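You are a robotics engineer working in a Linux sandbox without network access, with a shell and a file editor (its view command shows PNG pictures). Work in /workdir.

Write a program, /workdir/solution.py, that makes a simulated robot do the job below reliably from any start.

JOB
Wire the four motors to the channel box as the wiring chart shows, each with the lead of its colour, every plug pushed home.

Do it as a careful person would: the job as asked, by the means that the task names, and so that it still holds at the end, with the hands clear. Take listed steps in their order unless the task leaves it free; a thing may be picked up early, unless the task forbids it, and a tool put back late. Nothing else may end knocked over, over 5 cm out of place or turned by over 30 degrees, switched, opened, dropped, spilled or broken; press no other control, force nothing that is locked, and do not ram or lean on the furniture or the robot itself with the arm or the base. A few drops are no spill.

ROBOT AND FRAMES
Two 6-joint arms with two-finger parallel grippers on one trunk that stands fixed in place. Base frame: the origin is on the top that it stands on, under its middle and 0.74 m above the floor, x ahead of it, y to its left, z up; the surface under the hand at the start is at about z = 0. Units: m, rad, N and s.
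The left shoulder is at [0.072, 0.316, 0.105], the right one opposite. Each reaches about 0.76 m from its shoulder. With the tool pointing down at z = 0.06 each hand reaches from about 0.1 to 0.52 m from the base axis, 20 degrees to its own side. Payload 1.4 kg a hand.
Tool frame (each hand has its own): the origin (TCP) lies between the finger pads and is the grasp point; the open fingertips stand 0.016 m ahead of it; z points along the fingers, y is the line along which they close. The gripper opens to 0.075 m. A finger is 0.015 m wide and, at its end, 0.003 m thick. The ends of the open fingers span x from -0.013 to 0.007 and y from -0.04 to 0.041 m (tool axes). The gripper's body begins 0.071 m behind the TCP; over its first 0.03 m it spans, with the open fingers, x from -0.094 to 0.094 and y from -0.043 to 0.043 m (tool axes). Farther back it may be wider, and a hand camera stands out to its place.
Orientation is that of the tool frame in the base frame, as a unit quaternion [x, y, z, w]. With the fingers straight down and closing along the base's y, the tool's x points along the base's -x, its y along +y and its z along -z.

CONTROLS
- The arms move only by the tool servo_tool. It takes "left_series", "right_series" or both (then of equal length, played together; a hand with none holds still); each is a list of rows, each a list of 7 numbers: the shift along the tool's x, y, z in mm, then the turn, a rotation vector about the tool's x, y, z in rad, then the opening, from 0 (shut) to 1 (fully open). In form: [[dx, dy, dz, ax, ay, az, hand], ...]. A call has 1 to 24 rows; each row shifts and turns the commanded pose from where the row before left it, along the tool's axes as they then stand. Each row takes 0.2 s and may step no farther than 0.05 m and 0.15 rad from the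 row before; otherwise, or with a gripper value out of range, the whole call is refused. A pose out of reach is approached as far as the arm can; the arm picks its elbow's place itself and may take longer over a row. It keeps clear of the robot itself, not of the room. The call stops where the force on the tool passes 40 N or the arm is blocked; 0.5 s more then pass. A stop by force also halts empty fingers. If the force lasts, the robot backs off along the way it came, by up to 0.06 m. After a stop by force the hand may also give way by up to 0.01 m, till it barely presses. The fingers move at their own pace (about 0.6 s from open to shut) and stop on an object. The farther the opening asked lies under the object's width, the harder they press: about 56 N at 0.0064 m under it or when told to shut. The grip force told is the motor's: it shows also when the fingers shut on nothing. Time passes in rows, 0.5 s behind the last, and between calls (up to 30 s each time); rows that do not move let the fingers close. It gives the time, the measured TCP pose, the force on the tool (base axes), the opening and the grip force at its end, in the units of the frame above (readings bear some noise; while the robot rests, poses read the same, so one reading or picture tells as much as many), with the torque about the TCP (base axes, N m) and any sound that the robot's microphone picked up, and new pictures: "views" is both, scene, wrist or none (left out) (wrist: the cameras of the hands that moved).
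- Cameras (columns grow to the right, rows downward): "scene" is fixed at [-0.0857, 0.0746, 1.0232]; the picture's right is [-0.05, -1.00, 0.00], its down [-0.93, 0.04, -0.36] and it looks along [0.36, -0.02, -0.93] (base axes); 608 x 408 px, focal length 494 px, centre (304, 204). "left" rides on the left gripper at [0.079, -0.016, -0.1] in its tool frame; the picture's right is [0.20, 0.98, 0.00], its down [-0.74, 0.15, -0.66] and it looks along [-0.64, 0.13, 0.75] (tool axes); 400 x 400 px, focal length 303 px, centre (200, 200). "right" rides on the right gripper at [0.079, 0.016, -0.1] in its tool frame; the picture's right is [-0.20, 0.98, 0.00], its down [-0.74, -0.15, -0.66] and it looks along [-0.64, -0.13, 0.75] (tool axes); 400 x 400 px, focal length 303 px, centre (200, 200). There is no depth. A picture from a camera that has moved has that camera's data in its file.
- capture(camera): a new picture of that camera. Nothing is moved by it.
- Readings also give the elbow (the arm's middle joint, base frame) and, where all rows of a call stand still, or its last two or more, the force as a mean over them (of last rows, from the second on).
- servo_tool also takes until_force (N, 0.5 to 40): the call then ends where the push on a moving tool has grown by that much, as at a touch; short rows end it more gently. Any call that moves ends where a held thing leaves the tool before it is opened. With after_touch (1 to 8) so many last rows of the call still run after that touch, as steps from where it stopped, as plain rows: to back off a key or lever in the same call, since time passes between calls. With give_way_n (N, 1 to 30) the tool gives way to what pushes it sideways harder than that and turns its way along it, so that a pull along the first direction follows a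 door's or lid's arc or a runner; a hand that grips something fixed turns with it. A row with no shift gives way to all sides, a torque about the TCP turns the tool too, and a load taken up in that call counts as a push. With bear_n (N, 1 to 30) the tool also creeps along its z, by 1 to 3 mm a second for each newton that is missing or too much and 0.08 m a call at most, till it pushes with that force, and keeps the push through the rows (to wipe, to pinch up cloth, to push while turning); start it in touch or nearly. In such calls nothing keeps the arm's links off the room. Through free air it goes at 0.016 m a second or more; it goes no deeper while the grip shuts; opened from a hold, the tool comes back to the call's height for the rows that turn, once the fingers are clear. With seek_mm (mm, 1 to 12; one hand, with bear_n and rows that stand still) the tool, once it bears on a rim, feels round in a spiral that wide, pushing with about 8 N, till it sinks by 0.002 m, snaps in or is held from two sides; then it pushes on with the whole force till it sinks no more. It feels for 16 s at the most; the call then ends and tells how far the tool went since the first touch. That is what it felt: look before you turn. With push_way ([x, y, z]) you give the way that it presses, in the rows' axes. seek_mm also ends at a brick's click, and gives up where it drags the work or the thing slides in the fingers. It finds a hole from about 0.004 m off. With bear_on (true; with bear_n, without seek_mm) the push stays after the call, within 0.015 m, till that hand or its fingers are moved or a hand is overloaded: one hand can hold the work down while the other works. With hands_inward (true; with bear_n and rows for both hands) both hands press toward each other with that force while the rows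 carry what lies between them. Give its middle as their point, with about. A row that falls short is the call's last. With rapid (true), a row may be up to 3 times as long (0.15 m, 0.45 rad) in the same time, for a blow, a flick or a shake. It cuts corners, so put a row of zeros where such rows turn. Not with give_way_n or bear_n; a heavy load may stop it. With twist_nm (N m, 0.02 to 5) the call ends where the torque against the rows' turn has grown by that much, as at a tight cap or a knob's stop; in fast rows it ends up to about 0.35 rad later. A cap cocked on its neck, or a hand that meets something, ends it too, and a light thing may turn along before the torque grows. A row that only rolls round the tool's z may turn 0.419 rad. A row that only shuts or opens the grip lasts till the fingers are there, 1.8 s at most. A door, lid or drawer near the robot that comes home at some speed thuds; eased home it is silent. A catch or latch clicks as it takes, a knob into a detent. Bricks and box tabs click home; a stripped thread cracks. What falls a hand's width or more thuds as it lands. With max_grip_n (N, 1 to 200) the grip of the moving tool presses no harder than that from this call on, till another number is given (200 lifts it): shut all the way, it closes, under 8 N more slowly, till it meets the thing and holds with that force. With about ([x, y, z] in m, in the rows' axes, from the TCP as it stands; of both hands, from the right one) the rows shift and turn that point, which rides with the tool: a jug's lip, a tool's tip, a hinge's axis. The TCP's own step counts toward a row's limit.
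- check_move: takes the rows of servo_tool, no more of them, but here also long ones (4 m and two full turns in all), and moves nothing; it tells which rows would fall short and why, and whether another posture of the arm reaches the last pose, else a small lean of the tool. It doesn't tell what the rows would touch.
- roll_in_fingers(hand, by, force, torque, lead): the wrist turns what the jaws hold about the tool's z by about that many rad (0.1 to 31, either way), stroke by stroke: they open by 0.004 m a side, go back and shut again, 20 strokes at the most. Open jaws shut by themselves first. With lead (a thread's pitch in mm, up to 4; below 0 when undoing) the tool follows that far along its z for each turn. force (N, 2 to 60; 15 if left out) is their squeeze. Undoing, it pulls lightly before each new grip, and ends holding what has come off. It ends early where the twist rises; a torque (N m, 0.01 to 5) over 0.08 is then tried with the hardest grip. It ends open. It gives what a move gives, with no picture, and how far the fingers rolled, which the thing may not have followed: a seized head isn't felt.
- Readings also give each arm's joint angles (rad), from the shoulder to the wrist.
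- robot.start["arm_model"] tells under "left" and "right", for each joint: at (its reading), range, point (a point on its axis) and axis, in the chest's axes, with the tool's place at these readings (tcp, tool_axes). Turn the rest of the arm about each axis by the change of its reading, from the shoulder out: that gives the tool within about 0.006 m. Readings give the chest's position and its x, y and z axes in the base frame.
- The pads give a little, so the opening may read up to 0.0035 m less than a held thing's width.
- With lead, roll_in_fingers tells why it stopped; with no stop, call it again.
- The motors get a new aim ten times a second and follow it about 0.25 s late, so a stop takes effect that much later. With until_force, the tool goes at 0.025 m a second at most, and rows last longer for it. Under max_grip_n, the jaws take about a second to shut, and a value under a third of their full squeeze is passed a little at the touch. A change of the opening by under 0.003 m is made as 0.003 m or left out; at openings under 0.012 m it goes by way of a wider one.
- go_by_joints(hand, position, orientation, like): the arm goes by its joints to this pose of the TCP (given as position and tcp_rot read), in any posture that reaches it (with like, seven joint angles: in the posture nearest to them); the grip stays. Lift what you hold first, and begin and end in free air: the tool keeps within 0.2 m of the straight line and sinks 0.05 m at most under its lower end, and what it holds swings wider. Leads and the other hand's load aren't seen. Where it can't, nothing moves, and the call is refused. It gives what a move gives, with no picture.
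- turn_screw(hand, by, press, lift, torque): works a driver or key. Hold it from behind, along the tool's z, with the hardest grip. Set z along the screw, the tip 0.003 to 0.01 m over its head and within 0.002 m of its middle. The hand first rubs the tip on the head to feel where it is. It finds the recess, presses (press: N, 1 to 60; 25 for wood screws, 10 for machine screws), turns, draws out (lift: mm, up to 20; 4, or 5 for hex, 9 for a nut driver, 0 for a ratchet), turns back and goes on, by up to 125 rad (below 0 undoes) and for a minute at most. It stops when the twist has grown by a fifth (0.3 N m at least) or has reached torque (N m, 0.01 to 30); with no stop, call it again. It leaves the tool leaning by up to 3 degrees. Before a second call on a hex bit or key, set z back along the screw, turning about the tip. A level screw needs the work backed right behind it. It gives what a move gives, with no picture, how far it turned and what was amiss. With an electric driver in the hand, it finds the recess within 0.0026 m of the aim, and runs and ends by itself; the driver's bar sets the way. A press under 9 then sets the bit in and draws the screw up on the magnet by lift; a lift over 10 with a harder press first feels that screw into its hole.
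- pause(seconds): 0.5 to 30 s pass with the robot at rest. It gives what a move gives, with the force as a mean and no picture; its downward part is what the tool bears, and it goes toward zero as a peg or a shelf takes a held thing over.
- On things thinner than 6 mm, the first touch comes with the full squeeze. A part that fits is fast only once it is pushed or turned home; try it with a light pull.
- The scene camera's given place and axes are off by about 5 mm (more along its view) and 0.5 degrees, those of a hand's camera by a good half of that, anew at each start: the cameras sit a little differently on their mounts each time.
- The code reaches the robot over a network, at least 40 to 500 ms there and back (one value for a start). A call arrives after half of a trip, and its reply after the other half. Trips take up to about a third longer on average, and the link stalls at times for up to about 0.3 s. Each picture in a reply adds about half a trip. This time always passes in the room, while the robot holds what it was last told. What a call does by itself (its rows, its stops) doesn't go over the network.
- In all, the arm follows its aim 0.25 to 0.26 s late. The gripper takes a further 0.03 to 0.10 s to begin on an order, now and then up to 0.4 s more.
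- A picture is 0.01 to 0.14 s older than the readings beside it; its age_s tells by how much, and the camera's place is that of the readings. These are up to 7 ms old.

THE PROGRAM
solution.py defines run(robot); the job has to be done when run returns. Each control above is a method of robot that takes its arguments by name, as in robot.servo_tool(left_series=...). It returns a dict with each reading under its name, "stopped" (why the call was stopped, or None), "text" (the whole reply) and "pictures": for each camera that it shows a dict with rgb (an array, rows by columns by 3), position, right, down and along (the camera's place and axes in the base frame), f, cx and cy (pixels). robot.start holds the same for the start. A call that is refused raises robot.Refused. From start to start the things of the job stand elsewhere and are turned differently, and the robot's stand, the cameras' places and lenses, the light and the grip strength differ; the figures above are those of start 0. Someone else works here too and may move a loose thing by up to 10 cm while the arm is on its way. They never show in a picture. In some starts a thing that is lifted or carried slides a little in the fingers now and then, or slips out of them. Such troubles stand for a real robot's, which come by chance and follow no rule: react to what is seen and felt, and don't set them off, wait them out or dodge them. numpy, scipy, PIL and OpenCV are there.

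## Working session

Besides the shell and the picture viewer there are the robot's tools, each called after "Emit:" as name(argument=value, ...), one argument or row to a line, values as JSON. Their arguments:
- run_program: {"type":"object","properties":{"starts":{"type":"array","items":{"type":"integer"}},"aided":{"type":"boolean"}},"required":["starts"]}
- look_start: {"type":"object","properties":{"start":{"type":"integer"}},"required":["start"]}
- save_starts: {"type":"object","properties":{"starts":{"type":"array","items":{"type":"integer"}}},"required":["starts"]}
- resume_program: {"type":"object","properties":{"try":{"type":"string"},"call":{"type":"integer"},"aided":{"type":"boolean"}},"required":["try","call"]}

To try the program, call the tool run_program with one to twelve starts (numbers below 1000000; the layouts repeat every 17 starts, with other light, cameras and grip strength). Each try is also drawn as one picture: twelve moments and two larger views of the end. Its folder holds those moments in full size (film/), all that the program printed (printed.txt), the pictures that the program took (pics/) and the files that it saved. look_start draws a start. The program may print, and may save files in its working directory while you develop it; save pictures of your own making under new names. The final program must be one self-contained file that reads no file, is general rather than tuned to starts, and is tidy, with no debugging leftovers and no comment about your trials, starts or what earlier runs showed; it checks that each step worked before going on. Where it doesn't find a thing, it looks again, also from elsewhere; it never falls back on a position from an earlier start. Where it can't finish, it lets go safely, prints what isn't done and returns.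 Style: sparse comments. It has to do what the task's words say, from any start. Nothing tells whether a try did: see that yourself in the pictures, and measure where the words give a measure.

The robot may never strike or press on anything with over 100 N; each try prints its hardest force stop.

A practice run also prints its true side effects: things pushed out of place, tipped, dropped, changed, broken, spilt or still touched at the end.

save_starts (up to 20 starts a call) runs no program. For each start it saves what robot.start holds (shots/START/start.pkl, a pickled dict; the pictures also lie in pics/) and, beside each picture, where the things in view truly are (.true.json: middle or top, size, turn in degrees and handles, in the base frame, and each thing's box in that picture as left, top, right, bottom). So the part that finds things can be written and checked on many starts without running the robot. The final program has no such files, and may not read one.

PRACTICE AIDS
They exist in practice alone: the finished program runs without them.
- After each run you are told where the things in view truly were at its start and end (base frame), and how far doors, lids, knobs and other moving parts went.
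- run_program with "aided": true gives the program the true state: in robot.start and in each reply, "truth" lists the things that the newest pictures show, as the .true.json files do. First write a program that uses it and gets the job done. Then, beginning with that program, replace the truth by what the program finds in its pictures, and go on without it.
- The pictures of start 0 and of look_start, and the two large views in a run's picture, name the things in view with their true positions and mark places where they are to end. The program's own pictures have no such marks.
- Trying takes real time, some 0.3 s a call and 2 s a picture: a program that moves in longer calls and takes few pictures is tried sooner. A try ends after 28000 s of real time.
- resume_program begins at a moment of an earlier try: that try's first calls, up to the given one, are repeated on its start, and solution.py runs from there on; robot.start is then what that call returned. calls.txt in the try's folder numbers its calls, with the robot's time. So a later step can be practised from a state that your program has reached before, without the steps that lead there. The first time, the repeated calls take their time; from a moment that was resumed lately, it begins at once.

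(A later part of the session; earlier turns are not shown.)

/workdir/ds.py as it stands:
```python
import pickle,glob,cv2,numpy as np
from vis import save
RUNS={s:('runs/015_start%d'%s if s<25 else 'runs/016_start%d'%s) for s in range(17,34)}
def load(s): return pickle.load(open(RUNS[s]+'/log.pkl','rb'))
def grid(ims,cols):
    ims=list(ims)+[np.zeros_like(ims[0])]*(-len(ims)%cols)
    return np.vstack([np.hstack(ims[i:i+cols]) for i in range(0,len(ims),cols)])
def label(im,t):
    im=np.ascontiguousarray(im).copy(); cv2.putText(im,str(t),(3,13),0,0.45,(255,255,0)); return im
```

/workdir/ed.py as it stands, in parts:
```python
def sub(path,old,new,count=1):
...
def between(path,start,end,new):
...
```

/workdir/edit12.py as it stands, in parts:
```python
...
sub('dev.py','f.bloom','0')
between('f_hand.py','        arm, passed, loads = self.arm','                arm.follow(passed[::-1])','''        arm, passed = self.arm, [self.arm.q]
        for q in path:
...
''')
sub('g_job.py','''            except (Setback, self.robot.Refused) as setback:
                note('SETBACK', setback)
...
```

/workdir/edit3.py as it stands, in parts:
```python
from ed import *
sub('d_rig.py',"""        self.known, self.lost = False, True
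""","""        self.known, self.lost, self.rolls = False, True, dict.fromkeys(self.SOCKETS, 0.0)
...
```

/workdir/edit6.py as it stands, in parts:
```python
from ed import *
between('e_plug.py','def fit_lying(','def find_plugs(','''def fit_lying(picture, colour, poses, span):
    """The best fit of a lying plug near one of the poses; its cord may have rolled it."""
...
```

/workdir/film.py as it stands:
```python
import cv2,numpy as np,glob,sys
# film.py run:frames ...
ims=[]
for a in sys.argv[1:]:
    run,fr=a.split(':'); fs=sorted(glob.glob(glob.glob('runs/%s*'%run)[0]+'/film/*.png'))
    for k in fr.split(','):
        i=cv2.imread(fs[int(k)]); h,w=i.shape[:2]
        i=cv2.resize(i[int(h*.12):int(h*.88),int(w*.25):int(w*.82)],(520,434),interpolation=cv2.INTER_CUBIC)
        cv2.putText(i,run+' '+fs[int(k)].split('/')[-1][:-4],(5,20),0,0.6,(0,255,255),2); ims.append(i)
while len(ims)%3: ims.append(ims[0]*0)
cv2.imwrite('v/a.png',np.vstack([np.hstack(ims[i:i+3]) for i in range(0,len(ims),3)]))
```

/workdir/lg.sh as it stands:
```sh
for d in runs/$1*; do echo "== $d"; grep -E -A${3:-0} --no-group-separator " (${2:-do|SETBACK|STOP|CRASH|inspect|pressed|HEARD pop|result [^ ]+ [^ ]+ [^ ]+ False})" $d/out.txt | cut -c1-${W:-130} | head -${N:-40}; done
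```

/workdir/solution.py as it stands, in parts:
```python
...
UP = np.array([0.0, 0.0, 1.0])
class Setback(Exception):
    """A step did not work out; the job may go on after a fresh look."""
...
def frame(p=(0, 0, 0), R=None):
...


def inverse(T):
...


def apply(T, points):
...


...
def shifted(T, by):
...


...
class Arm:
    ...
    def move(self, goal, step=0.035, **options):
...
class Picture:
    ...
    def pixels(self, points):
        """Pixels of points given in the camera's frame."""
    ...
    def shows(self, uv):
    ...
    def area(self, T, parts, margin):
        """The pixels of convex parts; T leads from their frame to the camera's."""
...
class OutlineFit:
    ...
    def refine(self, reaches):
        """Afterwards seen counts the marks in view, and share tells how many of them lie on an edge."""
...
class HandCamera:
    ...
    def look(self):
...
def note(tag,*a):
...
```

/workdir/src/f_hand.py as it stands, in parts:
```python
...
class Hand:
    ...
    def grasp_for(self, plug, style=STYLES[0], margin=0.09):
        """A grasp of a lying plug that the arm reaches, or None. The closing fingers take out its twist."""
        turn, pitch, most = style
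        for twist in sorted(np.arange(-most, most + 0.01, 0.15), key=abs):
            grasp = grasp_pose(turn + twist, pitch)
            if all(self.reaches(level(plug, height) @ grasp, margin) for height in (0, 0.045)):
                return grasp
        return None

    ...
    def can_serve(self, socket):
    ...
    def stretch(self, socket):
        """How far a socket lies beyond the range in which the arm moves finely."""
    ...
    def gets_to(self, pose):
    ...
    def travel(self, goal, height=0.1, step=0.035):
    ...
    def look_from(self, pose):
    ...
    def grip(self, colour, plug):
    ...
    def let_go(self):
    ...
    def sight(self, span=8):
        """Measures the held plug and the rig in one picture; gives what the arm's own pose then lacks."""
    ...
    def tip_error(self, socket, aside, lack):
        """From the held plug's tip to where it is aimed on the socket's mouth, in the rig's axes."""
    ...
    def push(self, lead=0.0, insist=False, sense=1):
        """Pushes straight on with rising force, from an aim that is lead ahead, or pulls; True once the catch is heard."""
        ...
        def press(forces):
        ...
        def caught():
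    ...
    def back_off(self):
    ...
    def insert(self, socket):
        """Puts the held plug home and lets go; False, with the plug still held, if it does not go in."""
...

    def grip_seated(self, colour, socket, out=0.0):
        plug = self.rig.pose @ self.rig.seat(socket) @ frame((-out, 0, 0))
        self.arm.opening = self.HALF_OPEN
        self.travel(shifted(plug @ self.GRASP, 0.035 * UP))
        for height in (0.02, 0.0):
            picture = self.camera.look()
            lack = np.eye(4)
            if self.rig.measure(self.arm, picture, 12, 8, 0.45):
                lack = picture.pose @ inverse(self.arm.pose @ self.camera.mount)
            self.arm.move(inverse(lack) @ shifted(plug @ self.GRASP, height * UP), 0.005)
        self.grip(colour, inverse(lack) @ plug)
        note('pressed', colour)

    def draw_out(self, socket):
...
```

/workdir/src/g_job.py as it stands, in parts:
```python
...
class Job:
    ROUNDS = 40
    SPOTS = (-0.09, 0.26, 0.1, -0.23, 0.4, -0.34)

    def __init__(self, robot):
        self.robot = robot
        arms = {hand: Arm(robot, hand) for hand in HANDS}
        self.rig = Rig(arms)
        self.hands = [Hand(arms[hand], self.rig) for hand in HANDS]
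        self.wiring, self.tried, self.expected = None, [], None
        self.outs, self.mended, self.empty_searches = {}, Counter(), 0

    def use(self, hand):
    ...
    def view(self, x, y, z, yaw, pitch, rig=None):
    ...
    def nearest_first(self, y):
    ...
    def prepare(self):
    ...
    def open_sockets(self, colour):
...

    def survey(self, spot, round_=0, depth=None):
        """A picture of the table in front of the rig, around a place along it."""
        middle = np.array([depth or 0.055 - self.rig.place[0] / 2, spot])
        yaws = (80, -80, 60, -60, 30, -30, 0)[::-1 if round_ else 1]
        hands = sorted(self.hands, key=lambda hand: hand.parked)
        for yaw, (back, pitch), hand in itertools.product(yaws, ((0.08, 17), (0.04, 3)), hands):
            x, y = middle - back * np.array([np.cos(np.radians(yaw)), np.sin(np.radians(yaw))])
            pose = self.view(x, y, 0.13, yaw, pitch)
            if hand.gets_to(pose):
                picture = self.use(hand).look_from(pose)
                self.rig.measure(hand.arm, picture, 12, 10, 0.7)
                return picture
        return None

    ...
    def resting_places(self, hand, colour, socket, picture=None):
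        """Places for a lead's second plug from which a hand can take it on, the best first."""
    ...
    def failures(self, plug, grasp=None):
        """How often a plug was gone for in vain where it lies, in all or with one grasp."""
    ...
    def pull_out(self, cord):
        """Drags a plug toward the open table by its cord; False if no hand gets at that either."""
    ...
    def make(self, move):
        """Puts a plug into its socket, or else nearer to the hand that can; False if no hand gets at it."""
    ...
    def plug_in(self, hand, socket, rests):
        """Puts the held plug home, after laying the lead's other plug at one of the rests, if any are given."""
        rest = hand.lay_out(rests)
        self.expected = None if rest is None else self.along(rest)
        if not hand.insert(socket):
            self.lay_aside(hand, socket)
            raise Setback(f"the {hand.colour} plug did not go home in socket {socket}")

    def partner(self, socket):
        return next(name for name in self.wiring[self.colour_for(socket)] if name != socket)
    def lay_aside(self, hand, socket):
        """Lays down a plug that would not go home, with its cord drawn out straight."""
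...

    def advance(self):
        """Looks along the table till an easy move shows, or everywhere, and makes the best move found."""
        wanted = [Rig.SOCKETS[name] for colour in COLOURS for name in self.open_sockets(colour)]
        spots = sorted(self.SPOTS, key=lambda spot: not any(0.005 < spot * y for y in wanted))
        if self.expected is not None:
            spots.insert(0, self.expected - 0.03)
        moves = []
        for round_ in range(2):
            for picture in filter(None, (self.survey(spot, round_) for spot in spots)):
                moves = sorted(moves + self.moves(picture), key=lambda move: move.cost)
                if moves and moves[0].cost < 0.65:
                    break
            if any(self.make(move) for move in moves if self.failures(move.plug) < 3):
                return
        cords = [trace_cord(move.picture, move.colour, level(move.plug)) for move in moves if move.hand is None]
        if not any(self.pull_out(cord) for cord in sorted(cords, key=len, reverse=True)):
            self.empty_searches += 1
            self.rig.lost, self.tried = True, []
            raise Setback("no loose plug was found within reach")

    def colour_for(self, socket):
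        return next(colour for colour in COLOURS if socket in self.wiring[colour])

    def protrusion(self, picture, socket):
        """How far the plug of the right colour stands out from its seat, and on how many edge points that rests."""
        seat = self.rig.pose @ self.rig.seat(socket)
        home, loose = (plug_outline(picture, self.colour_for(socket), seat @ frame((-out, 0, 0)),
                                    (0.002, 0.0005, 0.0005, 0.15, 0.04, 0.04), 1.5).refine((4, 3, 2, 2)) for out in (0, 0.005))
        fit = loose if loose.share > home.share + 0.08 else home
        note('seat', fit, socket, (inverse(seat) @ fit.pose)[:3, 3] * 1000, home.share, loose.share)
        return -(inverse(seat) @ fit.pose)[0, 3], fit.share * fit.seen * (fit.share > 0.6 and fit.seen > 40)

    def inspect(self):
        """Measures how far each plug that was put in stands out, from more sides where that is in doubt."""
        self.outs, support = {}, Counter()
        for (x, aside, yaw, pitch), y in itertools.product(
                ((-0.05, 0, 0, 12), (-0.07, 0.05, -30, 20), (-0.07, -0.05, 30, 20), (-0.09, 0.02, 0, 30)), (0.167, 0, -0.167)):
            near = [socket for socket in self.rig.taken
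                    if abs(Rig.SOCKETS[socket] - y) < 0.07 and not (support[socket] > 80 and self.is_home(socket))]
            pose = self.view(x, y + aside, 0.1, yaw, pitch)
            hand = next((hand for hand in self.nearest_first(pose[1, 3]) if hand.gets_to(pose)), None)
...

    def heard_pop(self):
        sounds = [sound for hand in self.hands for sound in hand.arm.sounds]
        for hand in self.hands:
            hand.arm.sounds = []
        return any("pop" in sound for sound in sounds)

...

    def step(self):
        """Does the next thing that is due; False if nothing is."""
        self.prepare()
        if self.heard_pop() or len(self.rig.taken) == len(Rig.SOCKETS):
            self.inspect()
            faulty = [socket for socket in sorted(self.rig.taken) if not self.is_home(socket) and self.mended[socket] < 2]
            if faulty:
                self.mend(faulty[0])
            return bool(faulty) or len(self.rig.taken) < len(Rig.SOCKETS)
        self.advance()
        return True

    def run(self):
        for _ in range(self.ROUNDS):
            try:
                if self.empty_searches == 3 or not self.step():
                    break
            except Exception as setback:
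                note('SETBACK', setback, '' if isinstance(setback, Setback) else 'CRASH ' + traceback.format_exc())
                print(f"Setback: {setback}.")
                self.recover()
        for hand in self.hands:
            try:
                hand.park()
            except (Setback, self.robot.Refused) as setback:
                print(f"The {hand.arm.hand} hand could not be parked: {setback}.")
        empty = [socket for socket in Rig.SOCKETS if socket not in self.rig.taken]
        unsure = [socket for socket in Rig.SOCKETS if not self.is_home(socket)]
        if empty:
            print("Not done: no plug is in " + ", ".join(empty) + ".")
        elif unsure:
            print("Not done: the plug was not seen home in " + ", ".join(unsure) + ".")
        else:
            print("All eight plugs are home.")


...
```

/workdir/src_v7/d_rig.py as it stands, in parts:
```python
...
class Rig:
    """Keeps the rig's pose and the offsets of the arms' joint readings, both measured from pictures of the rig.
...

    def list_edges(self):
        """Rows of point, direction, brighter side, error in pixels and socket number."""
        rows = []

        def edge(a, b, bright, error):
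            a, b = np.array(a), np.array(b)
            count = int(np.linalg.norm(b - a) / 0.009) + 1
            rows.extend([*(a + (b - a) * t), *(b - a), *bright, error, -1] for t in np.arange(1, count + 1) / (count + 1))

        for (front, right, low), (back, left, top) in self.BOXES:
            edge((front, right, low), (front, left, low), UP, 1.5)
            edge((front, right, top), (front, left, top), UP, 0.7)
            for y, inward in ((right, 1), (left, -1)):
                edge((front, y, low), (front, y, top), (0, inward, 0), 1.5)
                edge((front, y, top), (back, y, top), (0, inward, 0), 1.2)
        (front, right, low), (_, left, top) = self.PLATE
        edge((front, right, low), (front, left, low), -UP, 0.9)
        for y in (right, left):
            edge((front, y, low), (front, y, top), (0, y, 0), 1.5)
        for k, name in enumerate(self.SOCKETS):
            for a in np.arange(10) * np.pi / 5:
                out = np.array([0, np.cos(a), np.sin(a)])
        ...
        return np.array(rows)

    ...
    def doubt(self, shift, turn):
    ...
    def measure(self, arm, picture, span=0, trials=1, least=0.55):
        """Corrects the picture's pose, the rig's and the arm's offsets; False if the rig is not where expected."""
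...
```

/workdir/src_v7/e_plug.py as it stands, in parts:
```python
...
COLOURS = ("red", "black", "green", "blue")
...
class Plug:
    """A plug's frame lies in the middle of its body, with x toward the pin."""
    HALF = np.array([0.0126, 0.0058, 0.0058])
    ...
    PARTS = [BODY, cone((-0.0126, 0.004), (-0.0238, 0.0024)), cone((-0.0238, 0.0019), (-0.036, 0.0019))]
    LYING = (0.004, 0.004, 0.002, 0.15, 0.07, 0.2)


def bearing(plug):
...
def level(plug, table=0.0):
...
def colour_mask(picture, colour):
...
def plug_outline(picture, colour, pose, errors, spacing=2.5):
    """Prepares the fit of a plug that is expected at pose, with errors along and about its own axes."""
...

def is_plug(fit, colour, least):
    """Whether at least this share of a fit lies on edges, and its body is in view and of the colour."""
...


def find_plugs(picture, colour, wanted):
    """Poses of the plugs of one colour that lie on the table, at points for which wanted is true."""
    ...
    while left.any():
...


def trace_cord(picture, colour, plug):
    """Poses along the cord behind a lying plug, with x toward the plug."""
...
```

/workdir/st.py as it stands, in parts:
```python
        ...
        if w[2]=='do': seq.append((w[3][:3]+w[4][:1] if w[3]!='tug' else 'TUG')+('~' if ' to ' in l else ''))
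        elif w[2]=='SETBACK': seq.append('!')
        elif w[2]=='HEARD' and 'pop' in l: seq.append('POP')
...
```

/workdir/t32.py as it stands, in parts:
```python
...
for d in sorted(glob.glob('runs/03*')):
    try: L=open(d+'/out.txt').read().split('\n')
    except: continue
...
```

```bash
cd /workdir; cat fv.py; python fv.py 040_start86 "i in (215,217,228,240,241,238)" 3 60
```

```text
import sys,pickle,glob,numpy as np,cv2
from ds import grid,label,save
def fits(run): return pickle.load(open(glob.glob('runs/%s*'%run)[0]+'/fits.pkl','rb'))
def tile(f,size=266,r=None,marks=True,gain=None,text=''):
    rgb=f['data']['rgb']; uv=f['uv']
    if r is None: r=max(40,int(np.ptp(uv,axis=0).max()*0.65)) if len(uv) else 200
    c=((uv.min(0)+uv.max(0))/2).astype(int) if len(uv) and r<200 else np.array([200,200]); c=np.clip(c,0,399); r=min(r,200)
    im=np.pad(rgb,((r,r),(r,r),(0,0)))[c[1]:c[1]+2*r,c[0]:c[0]+2*r]; k=size/(2*r)
    im=cv2.resize(im,(size,size),interpolation=cv2.INTER_CUBIC); im=(255*(im/max(np.percentile(im,99),60)).clip(0,1)**0.7).astype(np.uint8)
    if marks:
        for p,m in zip(uv,f['misses']): cv2.circle(im,tuple(np.round(((p-c+r+.5)*k-.5)*8).astype(int).tolist()),8,(255,255,0) if abs(m)<1.0 else (255,0,0),-1,cv2.LINE_AA,3)
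    return label(im[::-1,::-1],'%s c%d %s %.2f'%(text,f['call'],f['tag'],f['share']))
if __name__=='__main__':
    F=fits(sys.argv[1]); sel=sys.argv[2]
    idx=[i for i,f in enumerate(F) if eval(sel,dict(f,i=i))]
    print(idx); n=int(sys.argv[3]) if len(sys.argv)>3 else 6; r=int(sys.argv[4]) if len(sys.argv)>4 else None
    save('v/a.png',grid([tile(F[i],1596//n,r,text=i) for i in idx[:n*4]],n))
[215, 217, 228, 238, 240, 241]
```

View /workdir/v/a.png

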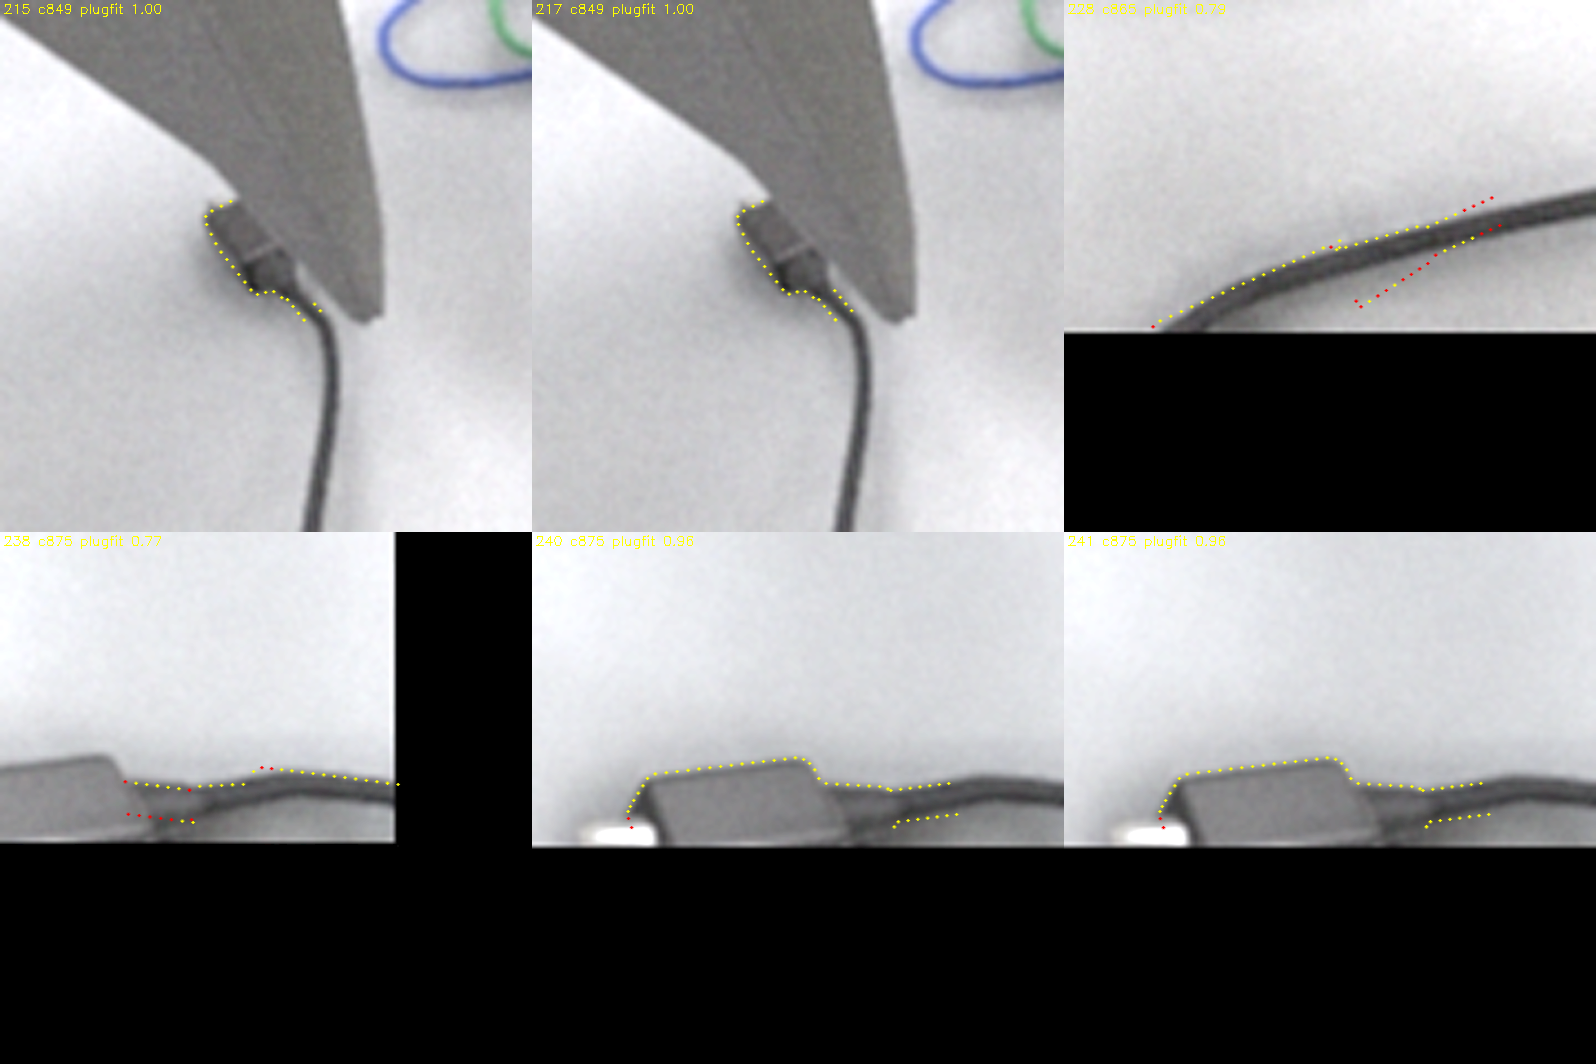

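```bash
cd /workdir; for s in 83 89; do grep -B32 "did not come out" runs/040_start$s/out.txt | grep -vE " (rig|haul|touch) " | cut -c1-110 | tail -19; grep -E " inspect" runs/040_start$s/out.txt | cut -c1-100; echo; done; grep -E -B6 "HEARD pop" runs/0{37,38,40}*/out.txt | grep -E "push|pop" | awk '{print $1,$3,$4,$5}' | sed 's/runs\///; s/\/out.txt//' | awk '/pop/{print p; p=""} !/pop/{p=p" "$3":"$4}'
```

```text
902 1518 push 4 1.197 [-0.8 0.3]
903 1519 push 7 1.797 [-1.1 0.3]
904 1520 push 10 2.689 [-1.5 0.4]
905 1522 push 13 3.29 [-1.9 0.7]
906 1523 push 15 4.094 [-2.0 0.8]
907 1524 push 17 4.693 [-2.4 0.9]
908 1526 push 18 5.09 [-2.6 1.0]
909 1527 push 19 5.487 [-2.9 1.2]
910 1528 push 20 5.775 [-3.1 1.3]
911 1530 push 21 6.08 [-3.1 1.1]
912 1531 push 22 8.483 [-3.5 1.4]
914 1534 push 4 1.098 [1.0 -0.4]
915 1535 push 7 2.879 [2.3 -0.5]
916 1536 push 10 4.302 [1.8 -1.0]
917 1538 push 13 5.112 [2.0 -1.0]
918 1539 push 15 5.911 [2.3 -1.3]
919 1540 push 17 7.123 [2.4 -1.4]
920 1542 push 18 49.65 [-4.9 -18.5]
923 1547 SETBACK the plug in socket RIGHT did not come out 
894 1504 inspect set() {'RIGHT': np.float64(7.0)}
937 1578 inspect {'RIGHT'} {}
983 1659 inspect set() {}

887 1572 inspect set() {'WINCH': np.float64(6.6)}
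894 1585 gap 10.9
894 1585 pressed red
895 1587 push 4 0.997 [0.600 0.199]
896 1588 push 7 1.697 [0.7 0.2]
897 1590 push 10 2.797 [1.3 0.5]
898 1591 push 13 3.894 [1.6 0.5]
899 1592 push 15 4.488 [1.9 0.6]
900 1594 push 17 5.193 [2.2 0.7]
901 1595 push 18 5.688 [2.3 0.7]
902 1596 push 19 8.393 [2.0 0.7]
903 1598 push 20 18.1 [1.0 -0.1]
905 1601 push 4 1.692 [-1.1 0.0]
906 1602 push 7 3.878 [-2.2 -0.2]
907 1604 push 10 5.179 [-1.9 -0.5]
908 1605 push 13 6.273 [-2.4 -0.7]
909 1607 push 15 7.272 [-2.8 -0.6]
910 1608 push 17 54.66 [1.2 -17.2]
913 1613 SETBACK the plug in socket WINCH did not come out 
887 1572 inspect set() {'WINCH': np.float64(6.6)}
927 1647 inspect {'WINCH'} {}
990 1763 inspect set() {}

 22:7.735 4:3.074 7:4.457 10:5.992 13:6.892 15:7.868
 7:2.681 10:4.226 13:5.361 15:5.858 17:7.693 18:9.71
 4:2.24 7:3.503 10:5.163 13:6.394
 22:7.763 4:3.179 7:4.271 10:5.897 13:7.089 15:8.066
 4:1.184 7:2.251 10:3.868 13:4.856 15:8.439
```

```bash
cd /workdir; awk '$1>=505 && $1<=545' runs/040_start85/out.txt | grep -vE " (rig|plugfit|option) " | cut -c1-150; grep -A8 -- "--- 525 " runs/040_start85/replies.txt | cut -c1-400; python film.py 040_start84:11 040_start85:6,7,11 040_start87:11 040_start81:8
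```

```text
505 1037 do black RIGHT right [243.5 109.4] 133.8 1.222
509 1048 aim #212 share 0.84 seen 87 bloom 0.00 x [-0.3  0.7 -1.7] [ 0.1 -1.  -3. ] black False [243.2 108.8 7.8]
511 1052 aim #213 share 0.76 seen 87 bloom 0.00 x [ 0.1 -0.9 -1.1] [-2.3 -0.1  0.1] black False [243.7 109.6 8.6]
513 1056 touch 22.41 1.127
514 1057 touch 20.6 1.814
515 1059 touch 20.38 0.2196
517 1061 aim #214 share 0.74 seen 80 bloom 0.00 x [-2.6  0.6 -0.7] [ 0.1  3.5 -0.3] black False [245.0 107.4 9.2]
517 1061 miss 3.013 [3.6 -1.6 3.3] 0.9708 -0
521 1068 touch 21.04 0.359
522 1070 touch 20.94 0.1031
524 1072 aim #215 share 0.66 seen 77 bloom 0.00 x [ 0.1 -0.1 -0.4] [ 0.   0.  -0.4] black False [245.1 107.5 9.8]
524 1072 miss 3.726 [-0.3 0.5 3.8] 0.3483 -0
525 1074 STOP stopped in row 1 (right hand): the force on the tool passed its limit at 40 N (the readings are from after the stop); the commanded pose
526 1076 gap 10.8
526 1076 place [139.5 70.6] 105.9
527 1078 haul [253.8 99.0 38.2] [0.3 1.1 -2.5]
528 1079 haul [253.7 101.4 62.7] [0.2 1.5 -2.8]
529 1080 haul [256.9 101.7 89.9] [0.5 0.8 -1.8]
530 1082 haul [255.1 100.5 112.9] [0.5 1.1 -1.9]
531 1083 haul [253.4 95.3 126.3] [-0.0 -0.0 -3.2]
532 1084 haul [255.1 95.6 144.2] [0.3 0.2 -2.6]
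533 1085 haul [256.4 96.0 162.6] [0.5 0.1 -2.4]
534 1087 haul [257.9 95.6 180.6] [0.7 -0.1 -2.2]
535 1088 haul [255.6 96.4 195.1] [0.3 0.6 -3.9]
536 1089 haul [260.8 94.1 211.4] [1.1 -0.5 -2.5]
537 1091 haul [257.2 94.8 223.8] [0.4 0.1 -3.9]
538 1092 haul [261.3 93.9 239.5] [1.3 0.2 -5.1]
539 1094 haul [258.3 94.4 259.9] [0.4 -0.8 -3.4]
540 1095 haul [261.7 91.7 271.0] [1.3 -0.8 -4.8]
541 1096 haul [263.6 90.6 279.5] [1.6 -0.8 -6.8]
542 1098 haul [266.5 88.7 288.6] [2.2 -1.3 -8.2]
543 1103 SETBACK a cord holds the black plug back 
544 1104 haul [252.7 97.4 40.8] [0.3 0.7 -1.4]
545 1105 haul [252.1 97.7 60.8] [0.2 1.0 -2.5]
--- 525 servo_tool {'right_series': 2, 'max_grip_n': 20}
clock: 1074.5
left_position: [0.2802, 0.4771, 0.1863]
left_tcp_rot: [-0.364, 0.908, 0.045, 0.201]
left_force: [0.4, -0.3, 0.3]
left_mean force: [-1.74, -2.83, -2.74]
left_wrist_torque: [-0.02, -0.01, -0.02]
left_finger_gap: 0.0751
left_grasp_force: 0.0
```

View /workdir/v/a.png

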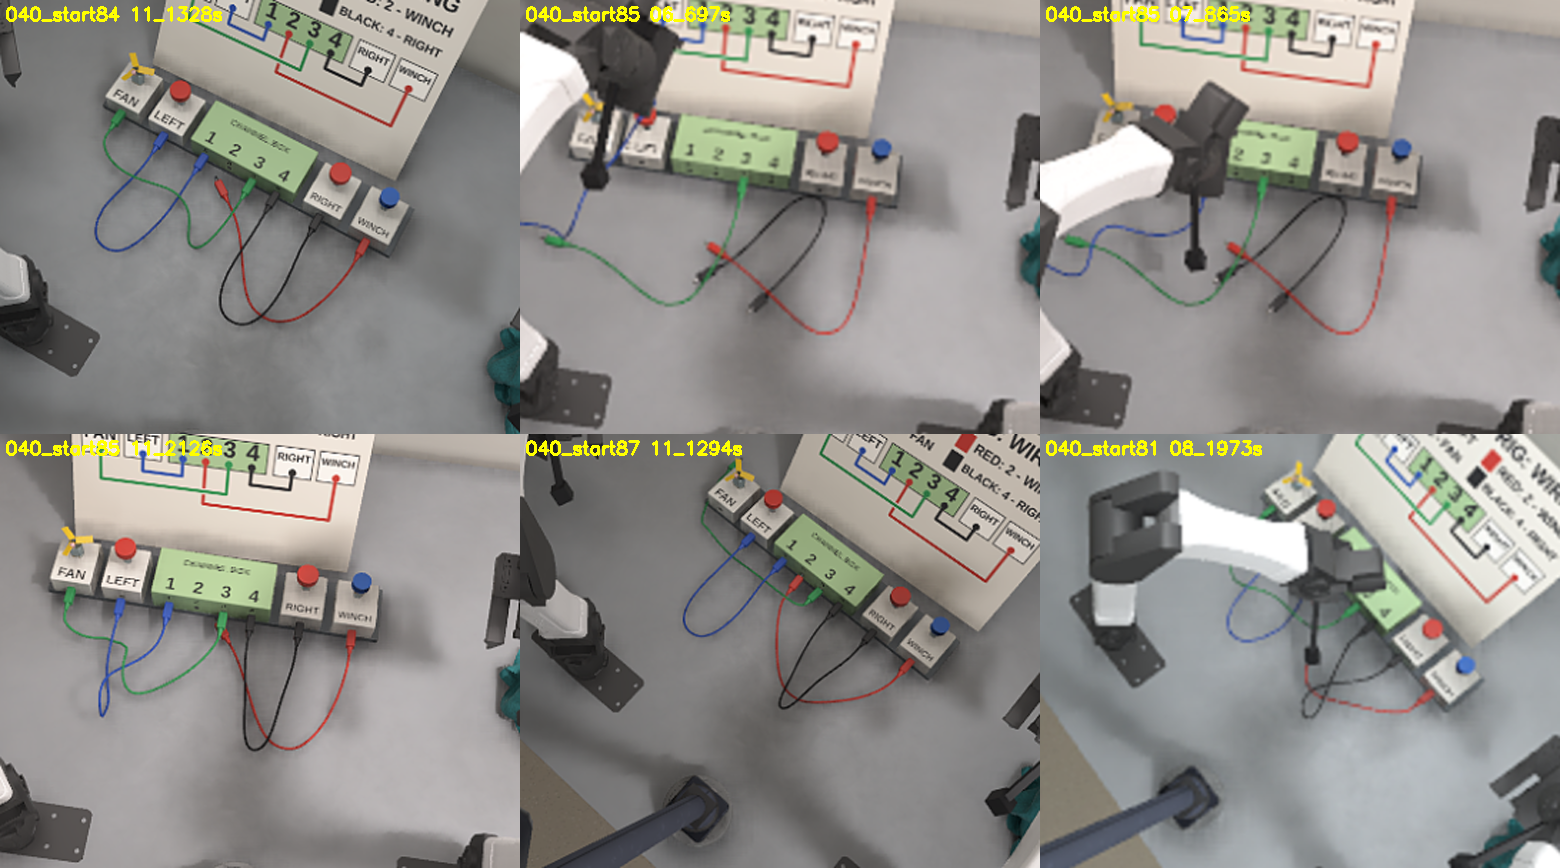

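```bash
cd /workdir; W=100 N=70 sh lg.sh "040_start81" "do|SETBACK|STOP|CRASH|inspect|pressed|FAULT|HEARD pop"; for s in 77 78 81 88; do grep -E -A14 " pressed" runs/040_start$s/out.txt | awk '/pressed/{printf "\n%s ",$0} / push /{printf "%s:%s ",$4,$5} /HEARD/{printf "%s ",$4}'; done; echo; grep -h "FAULT hang" -A3 runs/040*/out.txt | grep FAULT; grep " inspect" runs/040_start{77,78,88}/out.txt | cut -c1-120
```

```text
== runs/040_start81
24 50 do red WINCH right [294.7 66.7] 88.07 0.1022
99 149 do red 2 left [265.5 53.0] 62.39 0.1307
119 183 FAULT rig [11.7 71.5 -14.6]
143 215 FAULT hang red
147 222 SETBACK the red plug slipped out 
152 234 do black RIGHT right [215.7 31.9] 79.93 0.2491
156 246 FAULT lead [-11.4 52.1 0.0]
158 252 SETBACK the black plug is not where it was 
160 255 do black RIGHT right [176.9 38.6] 79.43 0.2842
213 326 FAULT slide [-1.5 0.0 -0.7] [0.0 -3.2 0.0]
225 338 SETBACK the rig is not where it was 
230 343 FAULT drop black [312.2 36.4 37.5]
241 365 do black RIGHT right [147.0 19.7] 131.2 0.2861
254 388 FAULT slide [-0.497 0.000 -0.389] [0.0 -3.2 0.0]
319 467 do black 4 right [139.1 77.3] 106.3 0.3505
369 537 do green 3 left [306.1 392.5] 92.47 0.09758
409 588 FAULT drop green [324.8 255.2 373.4]
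411 592 SETBACK the green plug slipped out 
415 600 do green 3 left [273.8 314.3] 98.49 0.1273
511 720 do green FAN left [293.7 359.0] 42.24 0.1084
552 782 do blue 1 left [235.7 398.3] 86.98 0.1717
627 878 do blue LEFT left [284.6 421.8] 107.7 0.1219
688 970 inspect {'2'} {}
711 1019 do red 2 left [383.9 167.4] 37.64 0.2873
731 1051 HEARD pop
736 1057 SETBACK the red plug is not where it was 
750 1088 inspect {'1'} {}
769 1134 do blue 1 right [382.0 171.1] 9.204 2.002
804 1184 SETBACK the fingers could not be set around the blue plug 
822 1226 do blue 1 left [382.3 171.6] 9.66 3.484
862 1282 SETBACK the fingers could not be set around the blue plug 
898 1379 do tug left 2 [340.2 165.9 17.2] [277.5 158.6 17.2]
909 1400 SETBACK the fingers did not keep hold of the cord 
945 1496 do tug left 2 [324.4 167.0 17.2] [277.5 150.4 17.2]
976 1568 do blue 1 left [321.6 167.8] 17.64 1.112
1048 1693 do tug left 2 [353.3 140.8 17.2] [276.5 101.3 17.2]
1061 1716 SETBACK the fingers did not keep hold of the cord 
1089 1777 SETBACK no loose plug was found within reach 
1121 1847 do red 2 left [383.6 160.8] 35.23 0.9268
1156 1898 SETBACK a cord holds the red plug back 
1167 1918 do red 2 left [377.6 146.2] 38.52 0.2887
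1206 1974 SETBACK the fingers could not be set around the red plug 
1223 2014 do red 2 right [380.2 151.1] 37.74 2.677
1238 2037 HEARD pop
1422 2316 SETBACK the red plug did not go home in socket 2 
1438 2353 inspect {'1'} {}
1441 2361 do blue 1 left [279.1 134.1] 58.64 0.4325
1520 2497 do tug left 2 [345.3 126.8 17.2] [277.3 97.3 17.2]
1547 2549 do red 2 left [378.0 138.6] 33.48 2.85
1559 2570 HEARD pop
1589 2609 SETBACK the fingers could not be set around the red plug 
1603 2640 inspect {'1'} {}
1606 2648 do blue 1 left [354.2 188.1] 31.25 0.04758
1661 2740 do red 2 right [381.6 130.5] 36.52 1.49
1690 2782 HEARD pop
1698 2793 SETBACK the fingers could not be set around the red plug 
1713 2827 inspect {'1'} {}
1732 2876 do blue 1 right [363.0 183.5] 14.93 1.186
1802 2994 do red 2 left [384.4 131.6] 34.18 2.802
1845 3055 SETBACK the fingers could not be set around the red plug 
1880 3139 do tug left 2 [347.8 103.0 17.2] [277.2 68.5 17.2]
1895 3171 do red 2 left [321.7 101.8] 42.78 0.5918
1947 3252 inspect set() {}

1088 2172 pressed red 4:1.079 7:1.892 10:2.519 13:3.429 15:4.352 17:4.856 18:5.361 19:5.761 20:6.271 snap 21:10.08 
864 1749 FAULT hang red
143 215 FAULT hang red
404 654 FAULT hang black
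142 211 FAULT hang red
870 1747 FAULT hang blue
134 227 FAULT hang red
621 960 FAULT hang red
613 1104 FAULT hang red
runs/040_start77/out.txt:589 880 inspect set() {}
runs/040_start78/out.txt:1081 2158 inspect set() {'2': np.float64(5.4)}
runs/040_start78/out.txt:1107 2205 inspect set() {}
runs/040_start88/out.txt:724 1133 inspect {'2'} {}
runs/040_start88/out.txt:775 1213 inspect set() {}
```

```bash
cd /workdir; cp -r src src_v8; cat > edit13.py <<'EOF'
from ed import *
between('e_plug.py','def is_plug(','def find_plugs(','''def has_colour(fit, colour):
    return colour_mask(fit.picture, colour)[fit.picture.area(fit.place(fit.x), [Plug.BODY], 0)].mean() > 0.45


def is_plug(fit, colour, least):
    """Whether at least this share of a fit lies on edges, and its body is in view and of the colour."""
    in_view = fit.picture.shows(fit.picture.pixels(apply(fit.place(fit.x), Plug.BODY))).mean()
    return fit.share > least and fit.seen > 22 and in_view > least and has_colour(fit, colour)


''')
sub('d_rig.py','''    def list_edges(self):''','''    def hems_in(self, pose):
        """Whether fingers set down at a pose would strike a plug that is home."""
        return any(np.linalg.norm((self.pose @ self.seat(name) - pose)[:2, 3]) < 0.04 for name in self.taken)

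    def list_edges(self):''')
sub('f_hand.py','''        turn, pitch, most = style
''','''        turn, pitch, most = style
        if self.rig.hems_in(plug):
            return None
''')
between('f_hand.py','    def grip_seated(',None,'''    def draw_out(self, colour, socket, out=0.0):
        """Takes hold of a plug that stands this far out of its seat and pulls it out."""
        plug = self.rig.pose @ self.rig.seat(socket) @ frame((-out, 0, 0))
        self.arm.opening = self.HALF_OPEN
        self.travel(shifted(plug @ self.GRASP, 0.035 * UP))
        for height in (0.02, 0.0):
            picture = self.camera.look()
            lack = np.eye(4)
            if self.rig.measure(self.arm, picture, 12, 8, 0.45):
                lack = picture.pose @ inverse(self.arm.pose @ self.camera.mount)
            self.arm.move(inverse(lack) @ shifted(plug @ self.GRASP, height * UP), 0.005)
        self.grip(colour, inverse(lack) @ plug)
        note('pressed', colour)
        self.push(insist=True, sense=-1)
        if self.tip_error(socket, (0, 0), self.sight(20))[0] < 0:
            self.let_go()
            raise Setback(f"the plug in socket {socket} did not come out")
        self.rig.taken.remove(socket)
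''')
between('g_job.py','    def survey(','        hands = sorted(self.hands, key=lambda hand: hand.parked)','''    def survey(self, spot, variant=0):
        """A picture of the table in front of the rig, around a place along it; each variant looks from elsewhere."""
        ahead, aside = self.VARIANTS[variant % len(self.VARIANTS)]
        middle = np.array([0.055 - self.rig.place[0] / 2 + ahead, spot + aside])
        yaws = (80, -80, 60, -60, 30, -30, 0)[::-1 if variant % 2 else 1]
''')
sub('g_job.py','''    ROUNDS = 40
    SPOTS = (-0.09, 0.26, 0.1, -0.23, 0.4, -0.34)
''','''    ROUNDS = 60
    SPOTS = (-0.09, 0.26, 0.1, -0.23, 0.4, -0.34)
    VARIANTS = ((0, 0), (0, 0), (0.07, 0.08), (-0.06, 0.08), (-0.06, -0.04), (0.07, -0.04))
''')
sub('g_job.py','self.outs, self.mended, self.empty_searches = {}, Counter(), 0','self.outs, self.redone, self.vain_searches = {}, Counter(), 0')
sub('g_job.py','''            raise Setback(f"the {hand.colour} plug did not go home in socket {socket}")
''','''            raise Setback(f"the {hand.colour} plug did not go home in socket {socket}")
        self.vain_searches = 0
''')
between('g_job.py','    def advance(','    def heard_pop(','''    def advance(self):
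        """Looks along the table till an easy move shows, or everywhere, and makes the best one; False if there is none."""
        wanted = [Rig.SOCKETS[name] for colour in COLOURS for name in self.open_sockets(colour)]
        spots = sorted(self.SPOTS, key=lambda spot: not any(0.005 < spot * y for y in wanted))
        if self.expected is not None:
            spots.insert(0, self.expected - 0.03)
        moves = []
        for variant in (2 * self.vain_searches, 2 * self.vain_searches + 1):
            for picture in filter(None, (self.survey(spot, variant) for spot in spots)):
                moves = sorted(moves + self.moves(picture), key=lambda move: move.cost)
                if moves and moves[0].cost < 0.65:
                    break
            if any(self.make(move) for move in moves if self.failures(move.plug) < 3):
                return True
        cords = [trace_cord(move.picture, move.colour, level(move.plug)) for move in moves if move.hand is None]
        if any(self.pull_out(cord) for cord in sorted(cords, key=len, reverse=True)):
            return True
        note('VAIN')
        self.vain_searches, self.tried = self.vain_searches + 1, []
        return False

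    def colour_for(self, socket):
        return next(colour for colour in COLOURS if socket in self.wiring[colour])

    def fit_seated(self, picture, socket):
        seat = self.rig.pose @ self.rig.seat(socket)
        home, loose = (plug_outline(picture, self.colour_for(socket), seat @ frame((-out, 0, 0)), Plug.SEATED, 1.5)
                       .refine((4, 3, 2, 2)) for out in (0, 0.005))
        return loose if loose.share > home.share + 0.08 else home

    def inspect(self):
        """Looks whether the plugs that were put in are there and how far they stand out, from more sides if in doubt."""
        self.outs, support, votes = {}, Counter(), Counter()
        for (x, aside, yaw, pitch), y in itertools.product(
                ((-0.05, 0, 0, 12), (-0.07, 0.05, -30, 20), (-0.07, -0.05, 30, 20), (-0.09, 0.02, 0, 30)), (0.167, 0, -0.167)):
            near = [socket for socket in self.rig.taken
                    if abs(Rig.SOCKETS[socket] - y) < 0.07 and not (support[socket] > 80 and self.is_home(socket))]
            pose = self.view(x, y + aside, 0.1, yaw, pitch)
            hand = next((hand for hand in self.nearest_first(pose[1, 3]) if hand.gets_to(pose)), None)
            if not near or not hand:
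                continue
            picture = self.use(hand).look_from(pose)
            rig_view = copy.copy(picture)
            if not self.rig.measure(hand.arm, rig_view, 12, 10, 0.5):
                continue
            picture.pose = rig_view.pose
            for socket in near:
                fit = self.fit_seated(picture, socket)
                votes[socket] += 1 if fit.seen and has_colour(fit, self.colour_for(socket)) else -1
                note('seat', fit, socket, (inverse(self.rig.pose @ self.rig.seat(socket)) @ fit.pose)[:3, 3] * 1000, votes[socket])
                if fit.share > 0.6 and fit.seen > 40:
                    out, weight = -(inverse(self.rig.pose @ self.rig.seat(socket)) @ fit.pose)[0, 3], fit.share * fit.seen
                    self.outs[socket] = np.average([self.outs.get(socket, 0), out], weights=[support[socket], weight])
                    support[socket] += weight
        if not votes and (self.rig.taken or self.vain_searches):
            self.rig.lost = True
        note('inspect', {s: votes[s] for s in self.rig.taken - set(self.outs)}, {s: round(o * 1000, 1) for s, o in self.outs.items() if not self.is_home(s)})
        self.rig.taken = {socket for socket in self.rig.taken if socket in self.outs or votes[socket] >= 0}

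    def is_home(self, socket):
        return self.outs.get(socket, np.inf) < 0.0014

    def server(self, socket):
        return min(self.hands, key=lambda hand: (not hand.can_serve(socket), hand.stretch(socket)))

    def mend(self, socket):
        """Puts a plug that stands out in anew; the second time, the cord is taken to have coiled in its way."""
        hand, other = self.use(self.server(socket)), self.partner(socket)
        self.redone[socket] += 1
        hand.draw_out(self.colour_for(socket), socket, self.outs[socket])
        if self.redone[socket] == 1 or other not in self.rig.taken:
            self.plug_in(hand, socket, ())
        else:
            self.lay_aside(hand, socket)
            self.rehang(other)

    def rehang(self, socket):
        """Lifts a lead by its one seated plug, which frees and untwists its loose end, and puts that plug back."""
        hand, colour = self.server(socket), self.colour_for(socket)
        self.redone[socket] += 1
        rests = self.resting_places(hand, colour, socket)
        self.use(hand).draw_out(colour, socket)
        self.plug_in(hand, socket, rests)

''')
between('g_job.py','    def step(self):','            except Exception as','''    def step(self):
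        """Does the next thing that is due; False if nothing is."""
        self.prepare()
        if not self.heard_pop() and len(self.rig.taken) < len(Rig.SOCKETS) and self.advance():
            return True
        self.inspect()
        seated = [socket for socket in sorted(self.outs) if self.redone[socket] < 2]
        faulty = [socket for socket in seated if not self.is_home(socket)]
        single = [socket for socket in seated if self.partner(socket) not in self.rig.taken]
        if faulty:
            self.mend(faulty[0])
        elif single and self.vain_searches > 1:
            self.rehang(single[0])
        else:
            return (self.rig.lost or len(self.rig.taken) < len(Rig.SOCKETS)) and self.vain_searches < 4
        return True

    def run(self):
        for _ in range(self.ROUNDS):
            try:
                if not self.step():
                    break
''')
sub('e_plug.py','''    LYING = (0.004, 0.004, 0.002, 0.15, 0.07, 0.2)
''','''    LYING = (0.004, 0.004, 0.002, 0.15, 0.07, 0.2)
    SEATED = (0.002, 0.0005, 0.0005, 0.15, 0.04, 0.04)
''')
EOF
python edit13.py; sed -i "s/elif w\[2\]=='SETBACK'/elif w[2]=='VAIN': seq.append('?')\n        elif w[2]=='FAULT': seq.append('<'+w[3][:2]+'>')\n        elif w[2]=='SETBACK'/; s/\[:150\]/[:220]/" st.py; sh mk.sh; python -m pyflakes solution.py 2>&1 | head; sed -n '/    def push/,/def back_off/p' src/f_hand.py
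```

```text
python3.13: No module named pyflakes
    def push(self, lead=0.0, insist=False, sense=1):
        """Pushes straight on with rising force, from an aim that is lead ahead, or pulls; True once the catch is heard."""
        arm, way = self.arm, sense * self.rig.pose[:3, 0]
        J = arm.kin.jacobian(arm.q + arm.offset)[1]
        forward, per_newton = np.linalg.solve(J, np.r_[way, 0, 0, 0]), way @ J[:3] / arm.STIFFNESS
        base, origin, heard = arm.aim - forward * lead, arm.pose[:3, 3], len(arm.sounds)
        force, depths = 2, [0.0]

        def press(forces):
            free = arm.send([base + forward * depths[-1] + per_newton * f for f in forces], rest=1)
            depths.append((arm.pose[:3, 3] - origin) @ way)
            return free

        def caught():
            return any(("snap" if sense > 0 else "pop") in sound for sound in arm.sounds[heard:])

        for goal in self.PUSHES:
            free, force = press(np.linspace(force, goal, 3)[1:]), goal
            note('push', force, depths[-1] * 1000, ((arm.pose[:3, 3] - origin) @ self.rig.pose[:3, 1:3]) * 1000)
            beside_hole = force >= 13 and depths[-1] - depths[1] < 0.00032 * force
            rig_slides = force >= 17 and depths[-1] - depths[-2] > 0.0028
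            if caught() or not free or rig_slides or (beside_hole and not insist):
                break
        if free:
            press(np.linspace(force, 0, 5)[1:])
        self.rig.doubt(*((0.004, 0.015) if rig_slides and not caught() else (0.001, 0.003)))
        return caught()

    def back_off(self):
```

```bash
cd /workdir; cat > edit14.py <<'EOF'
from ed import *
between('f_hand.py','        def caught():','    def back_off(','''        for goal in self.PUSHES:
            free, force = press(np.linspace(force, goal, 3)[1:]), goal
            note('push', force, depths[-1] * 1000, ((arm.pose[:3, 3] - origin) @ self.rig.pose[:3, 1:3]) * 1000)
            step = depths[-1] - depths[-2]
            beside_hole = force >= 13 and depths[-1] - depths[1] < 0.00032 * force
            loose, rig_slides = step > 0.012, force >= 17 and step > 0.0028
            if snapped() or not free or loose or rig_slides or (beside_hole and not insist):
                break
        if free:
            press([0] if loose else np.linspace(force, 0, 5)[1:])
        self.rig.doubt(*((0.004, 0.015) if rig_slides and not snapped() else (0.001, 0.003)))
        return snapped()

''')
sub('f_hand.py','''            return free

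''','''            return free

        def snapped():
            return any("snap" in sound for sound in arm.sounds[heard:])

''')
sub('f_hand.py','"""Pushes straight on with rising force, from an aim that is lead ahead, or pulls; True once the catch is heard."""','"""Pushes (or pulls) straight with rising force, from an aim that is lead ahead; True if the plug snapped home."""')
EOF
python edit14.py; sh mk.sh; cat faults.py >> solution.py; python -c "import ast;ast.parse(open('solution.py').read())"; cat > names.py <<'EOF'
import ast,sys,builtins,collections,re
s=open(sys.argv[1]).read(); t=ast.parse(s)
defined=set(dir(builtins)); used=collections.Counter(); attrs=collections.Counter(); defs=[]
for n in ast.walk(t):
    if isinstance(n,(ast.FunctionDef,ast.ClassDef)): defined.add(n.name); defs.append(n.name)
    elif isinstance(n,ast.arg): defined.add(n.arg)
    elif isinstance(n,ast.Name):
        if isinstance(n.ctx,ast.Store): defined.add(n.id)
        else: used[n.id]+=1
    elif isinstance(n,ast.Attribute) and isinstance(n.ctx,ast.Load): attrs[n.attr]+=1
    elif isinstance(n,ast.alias): defined.add((n.asname or n.name).split('.')[0]); defs.append(n.asname or n.name)
    elif isinstance(n,ast.ExceptHandler) and n.name: defined.add(n.name)
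print('undefined',set(used)-defined)
print('unused defs',[d for d in defs if not used[d] and not attrs[d] and not d.startswith('__')])
stored={n.attr for n in ast.walk(t) if isinstance(n,ast.Attribute) and isinstance(n.ctx,ast.Store)}
consts={x.id for c in t.body if isinstance(c,ast.ClassDef) for b in c.body if isinstance(b,ast.Assign) for x in ast.walk(b) if isinstance(x,ast.Name) and isinstance(x.ctx,ast.Store)}
print('unused attrs',[a for a in stored|consts if not attrs[a] and not used[a]])
own={n.attr for n in ast.walk(t) if isinstance(n,ast.Attribute) and isinstance(n.value,ast.Name) and n.value.id in('self','hand','arm','rig','picture','fit','Plug','Rig','Hand','Arm')}
print('unknown attrs',own-stored-consts-set(defs))
for f in ast.walk(t):
    if isinstance(f,ast.FunctionDef):
        st={n.id for n in ast.walk(f) if isinstance(n,ast.Name) and isinstance(n.ctx,ast.Store)}|{a.arg for a in f.args.args}; ld={n.id for n in ast.walk(f) if isinstance(n,ast.Name) and isinstance(n.ctx,ast.Load)}
        if st-ld-{'_','self'}: print('unused in',f.name,st-ld-{'_','self'})
print('long lines',[(k+1,len(l)) for k,l in enumerate(s.split('\n')) if len(l)>120].__len__())
EOF
cat > fin.sh <<'EOF'
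cat src/[a-h]_*.py | grep -vE "^\s*note\(" > ${1:-final.py}
EOF
sh fin.sh; python names.py final.py
```

```text
undefined set()
unused defs []
unused attrs []
unknown attrs set()
long lines 27
```

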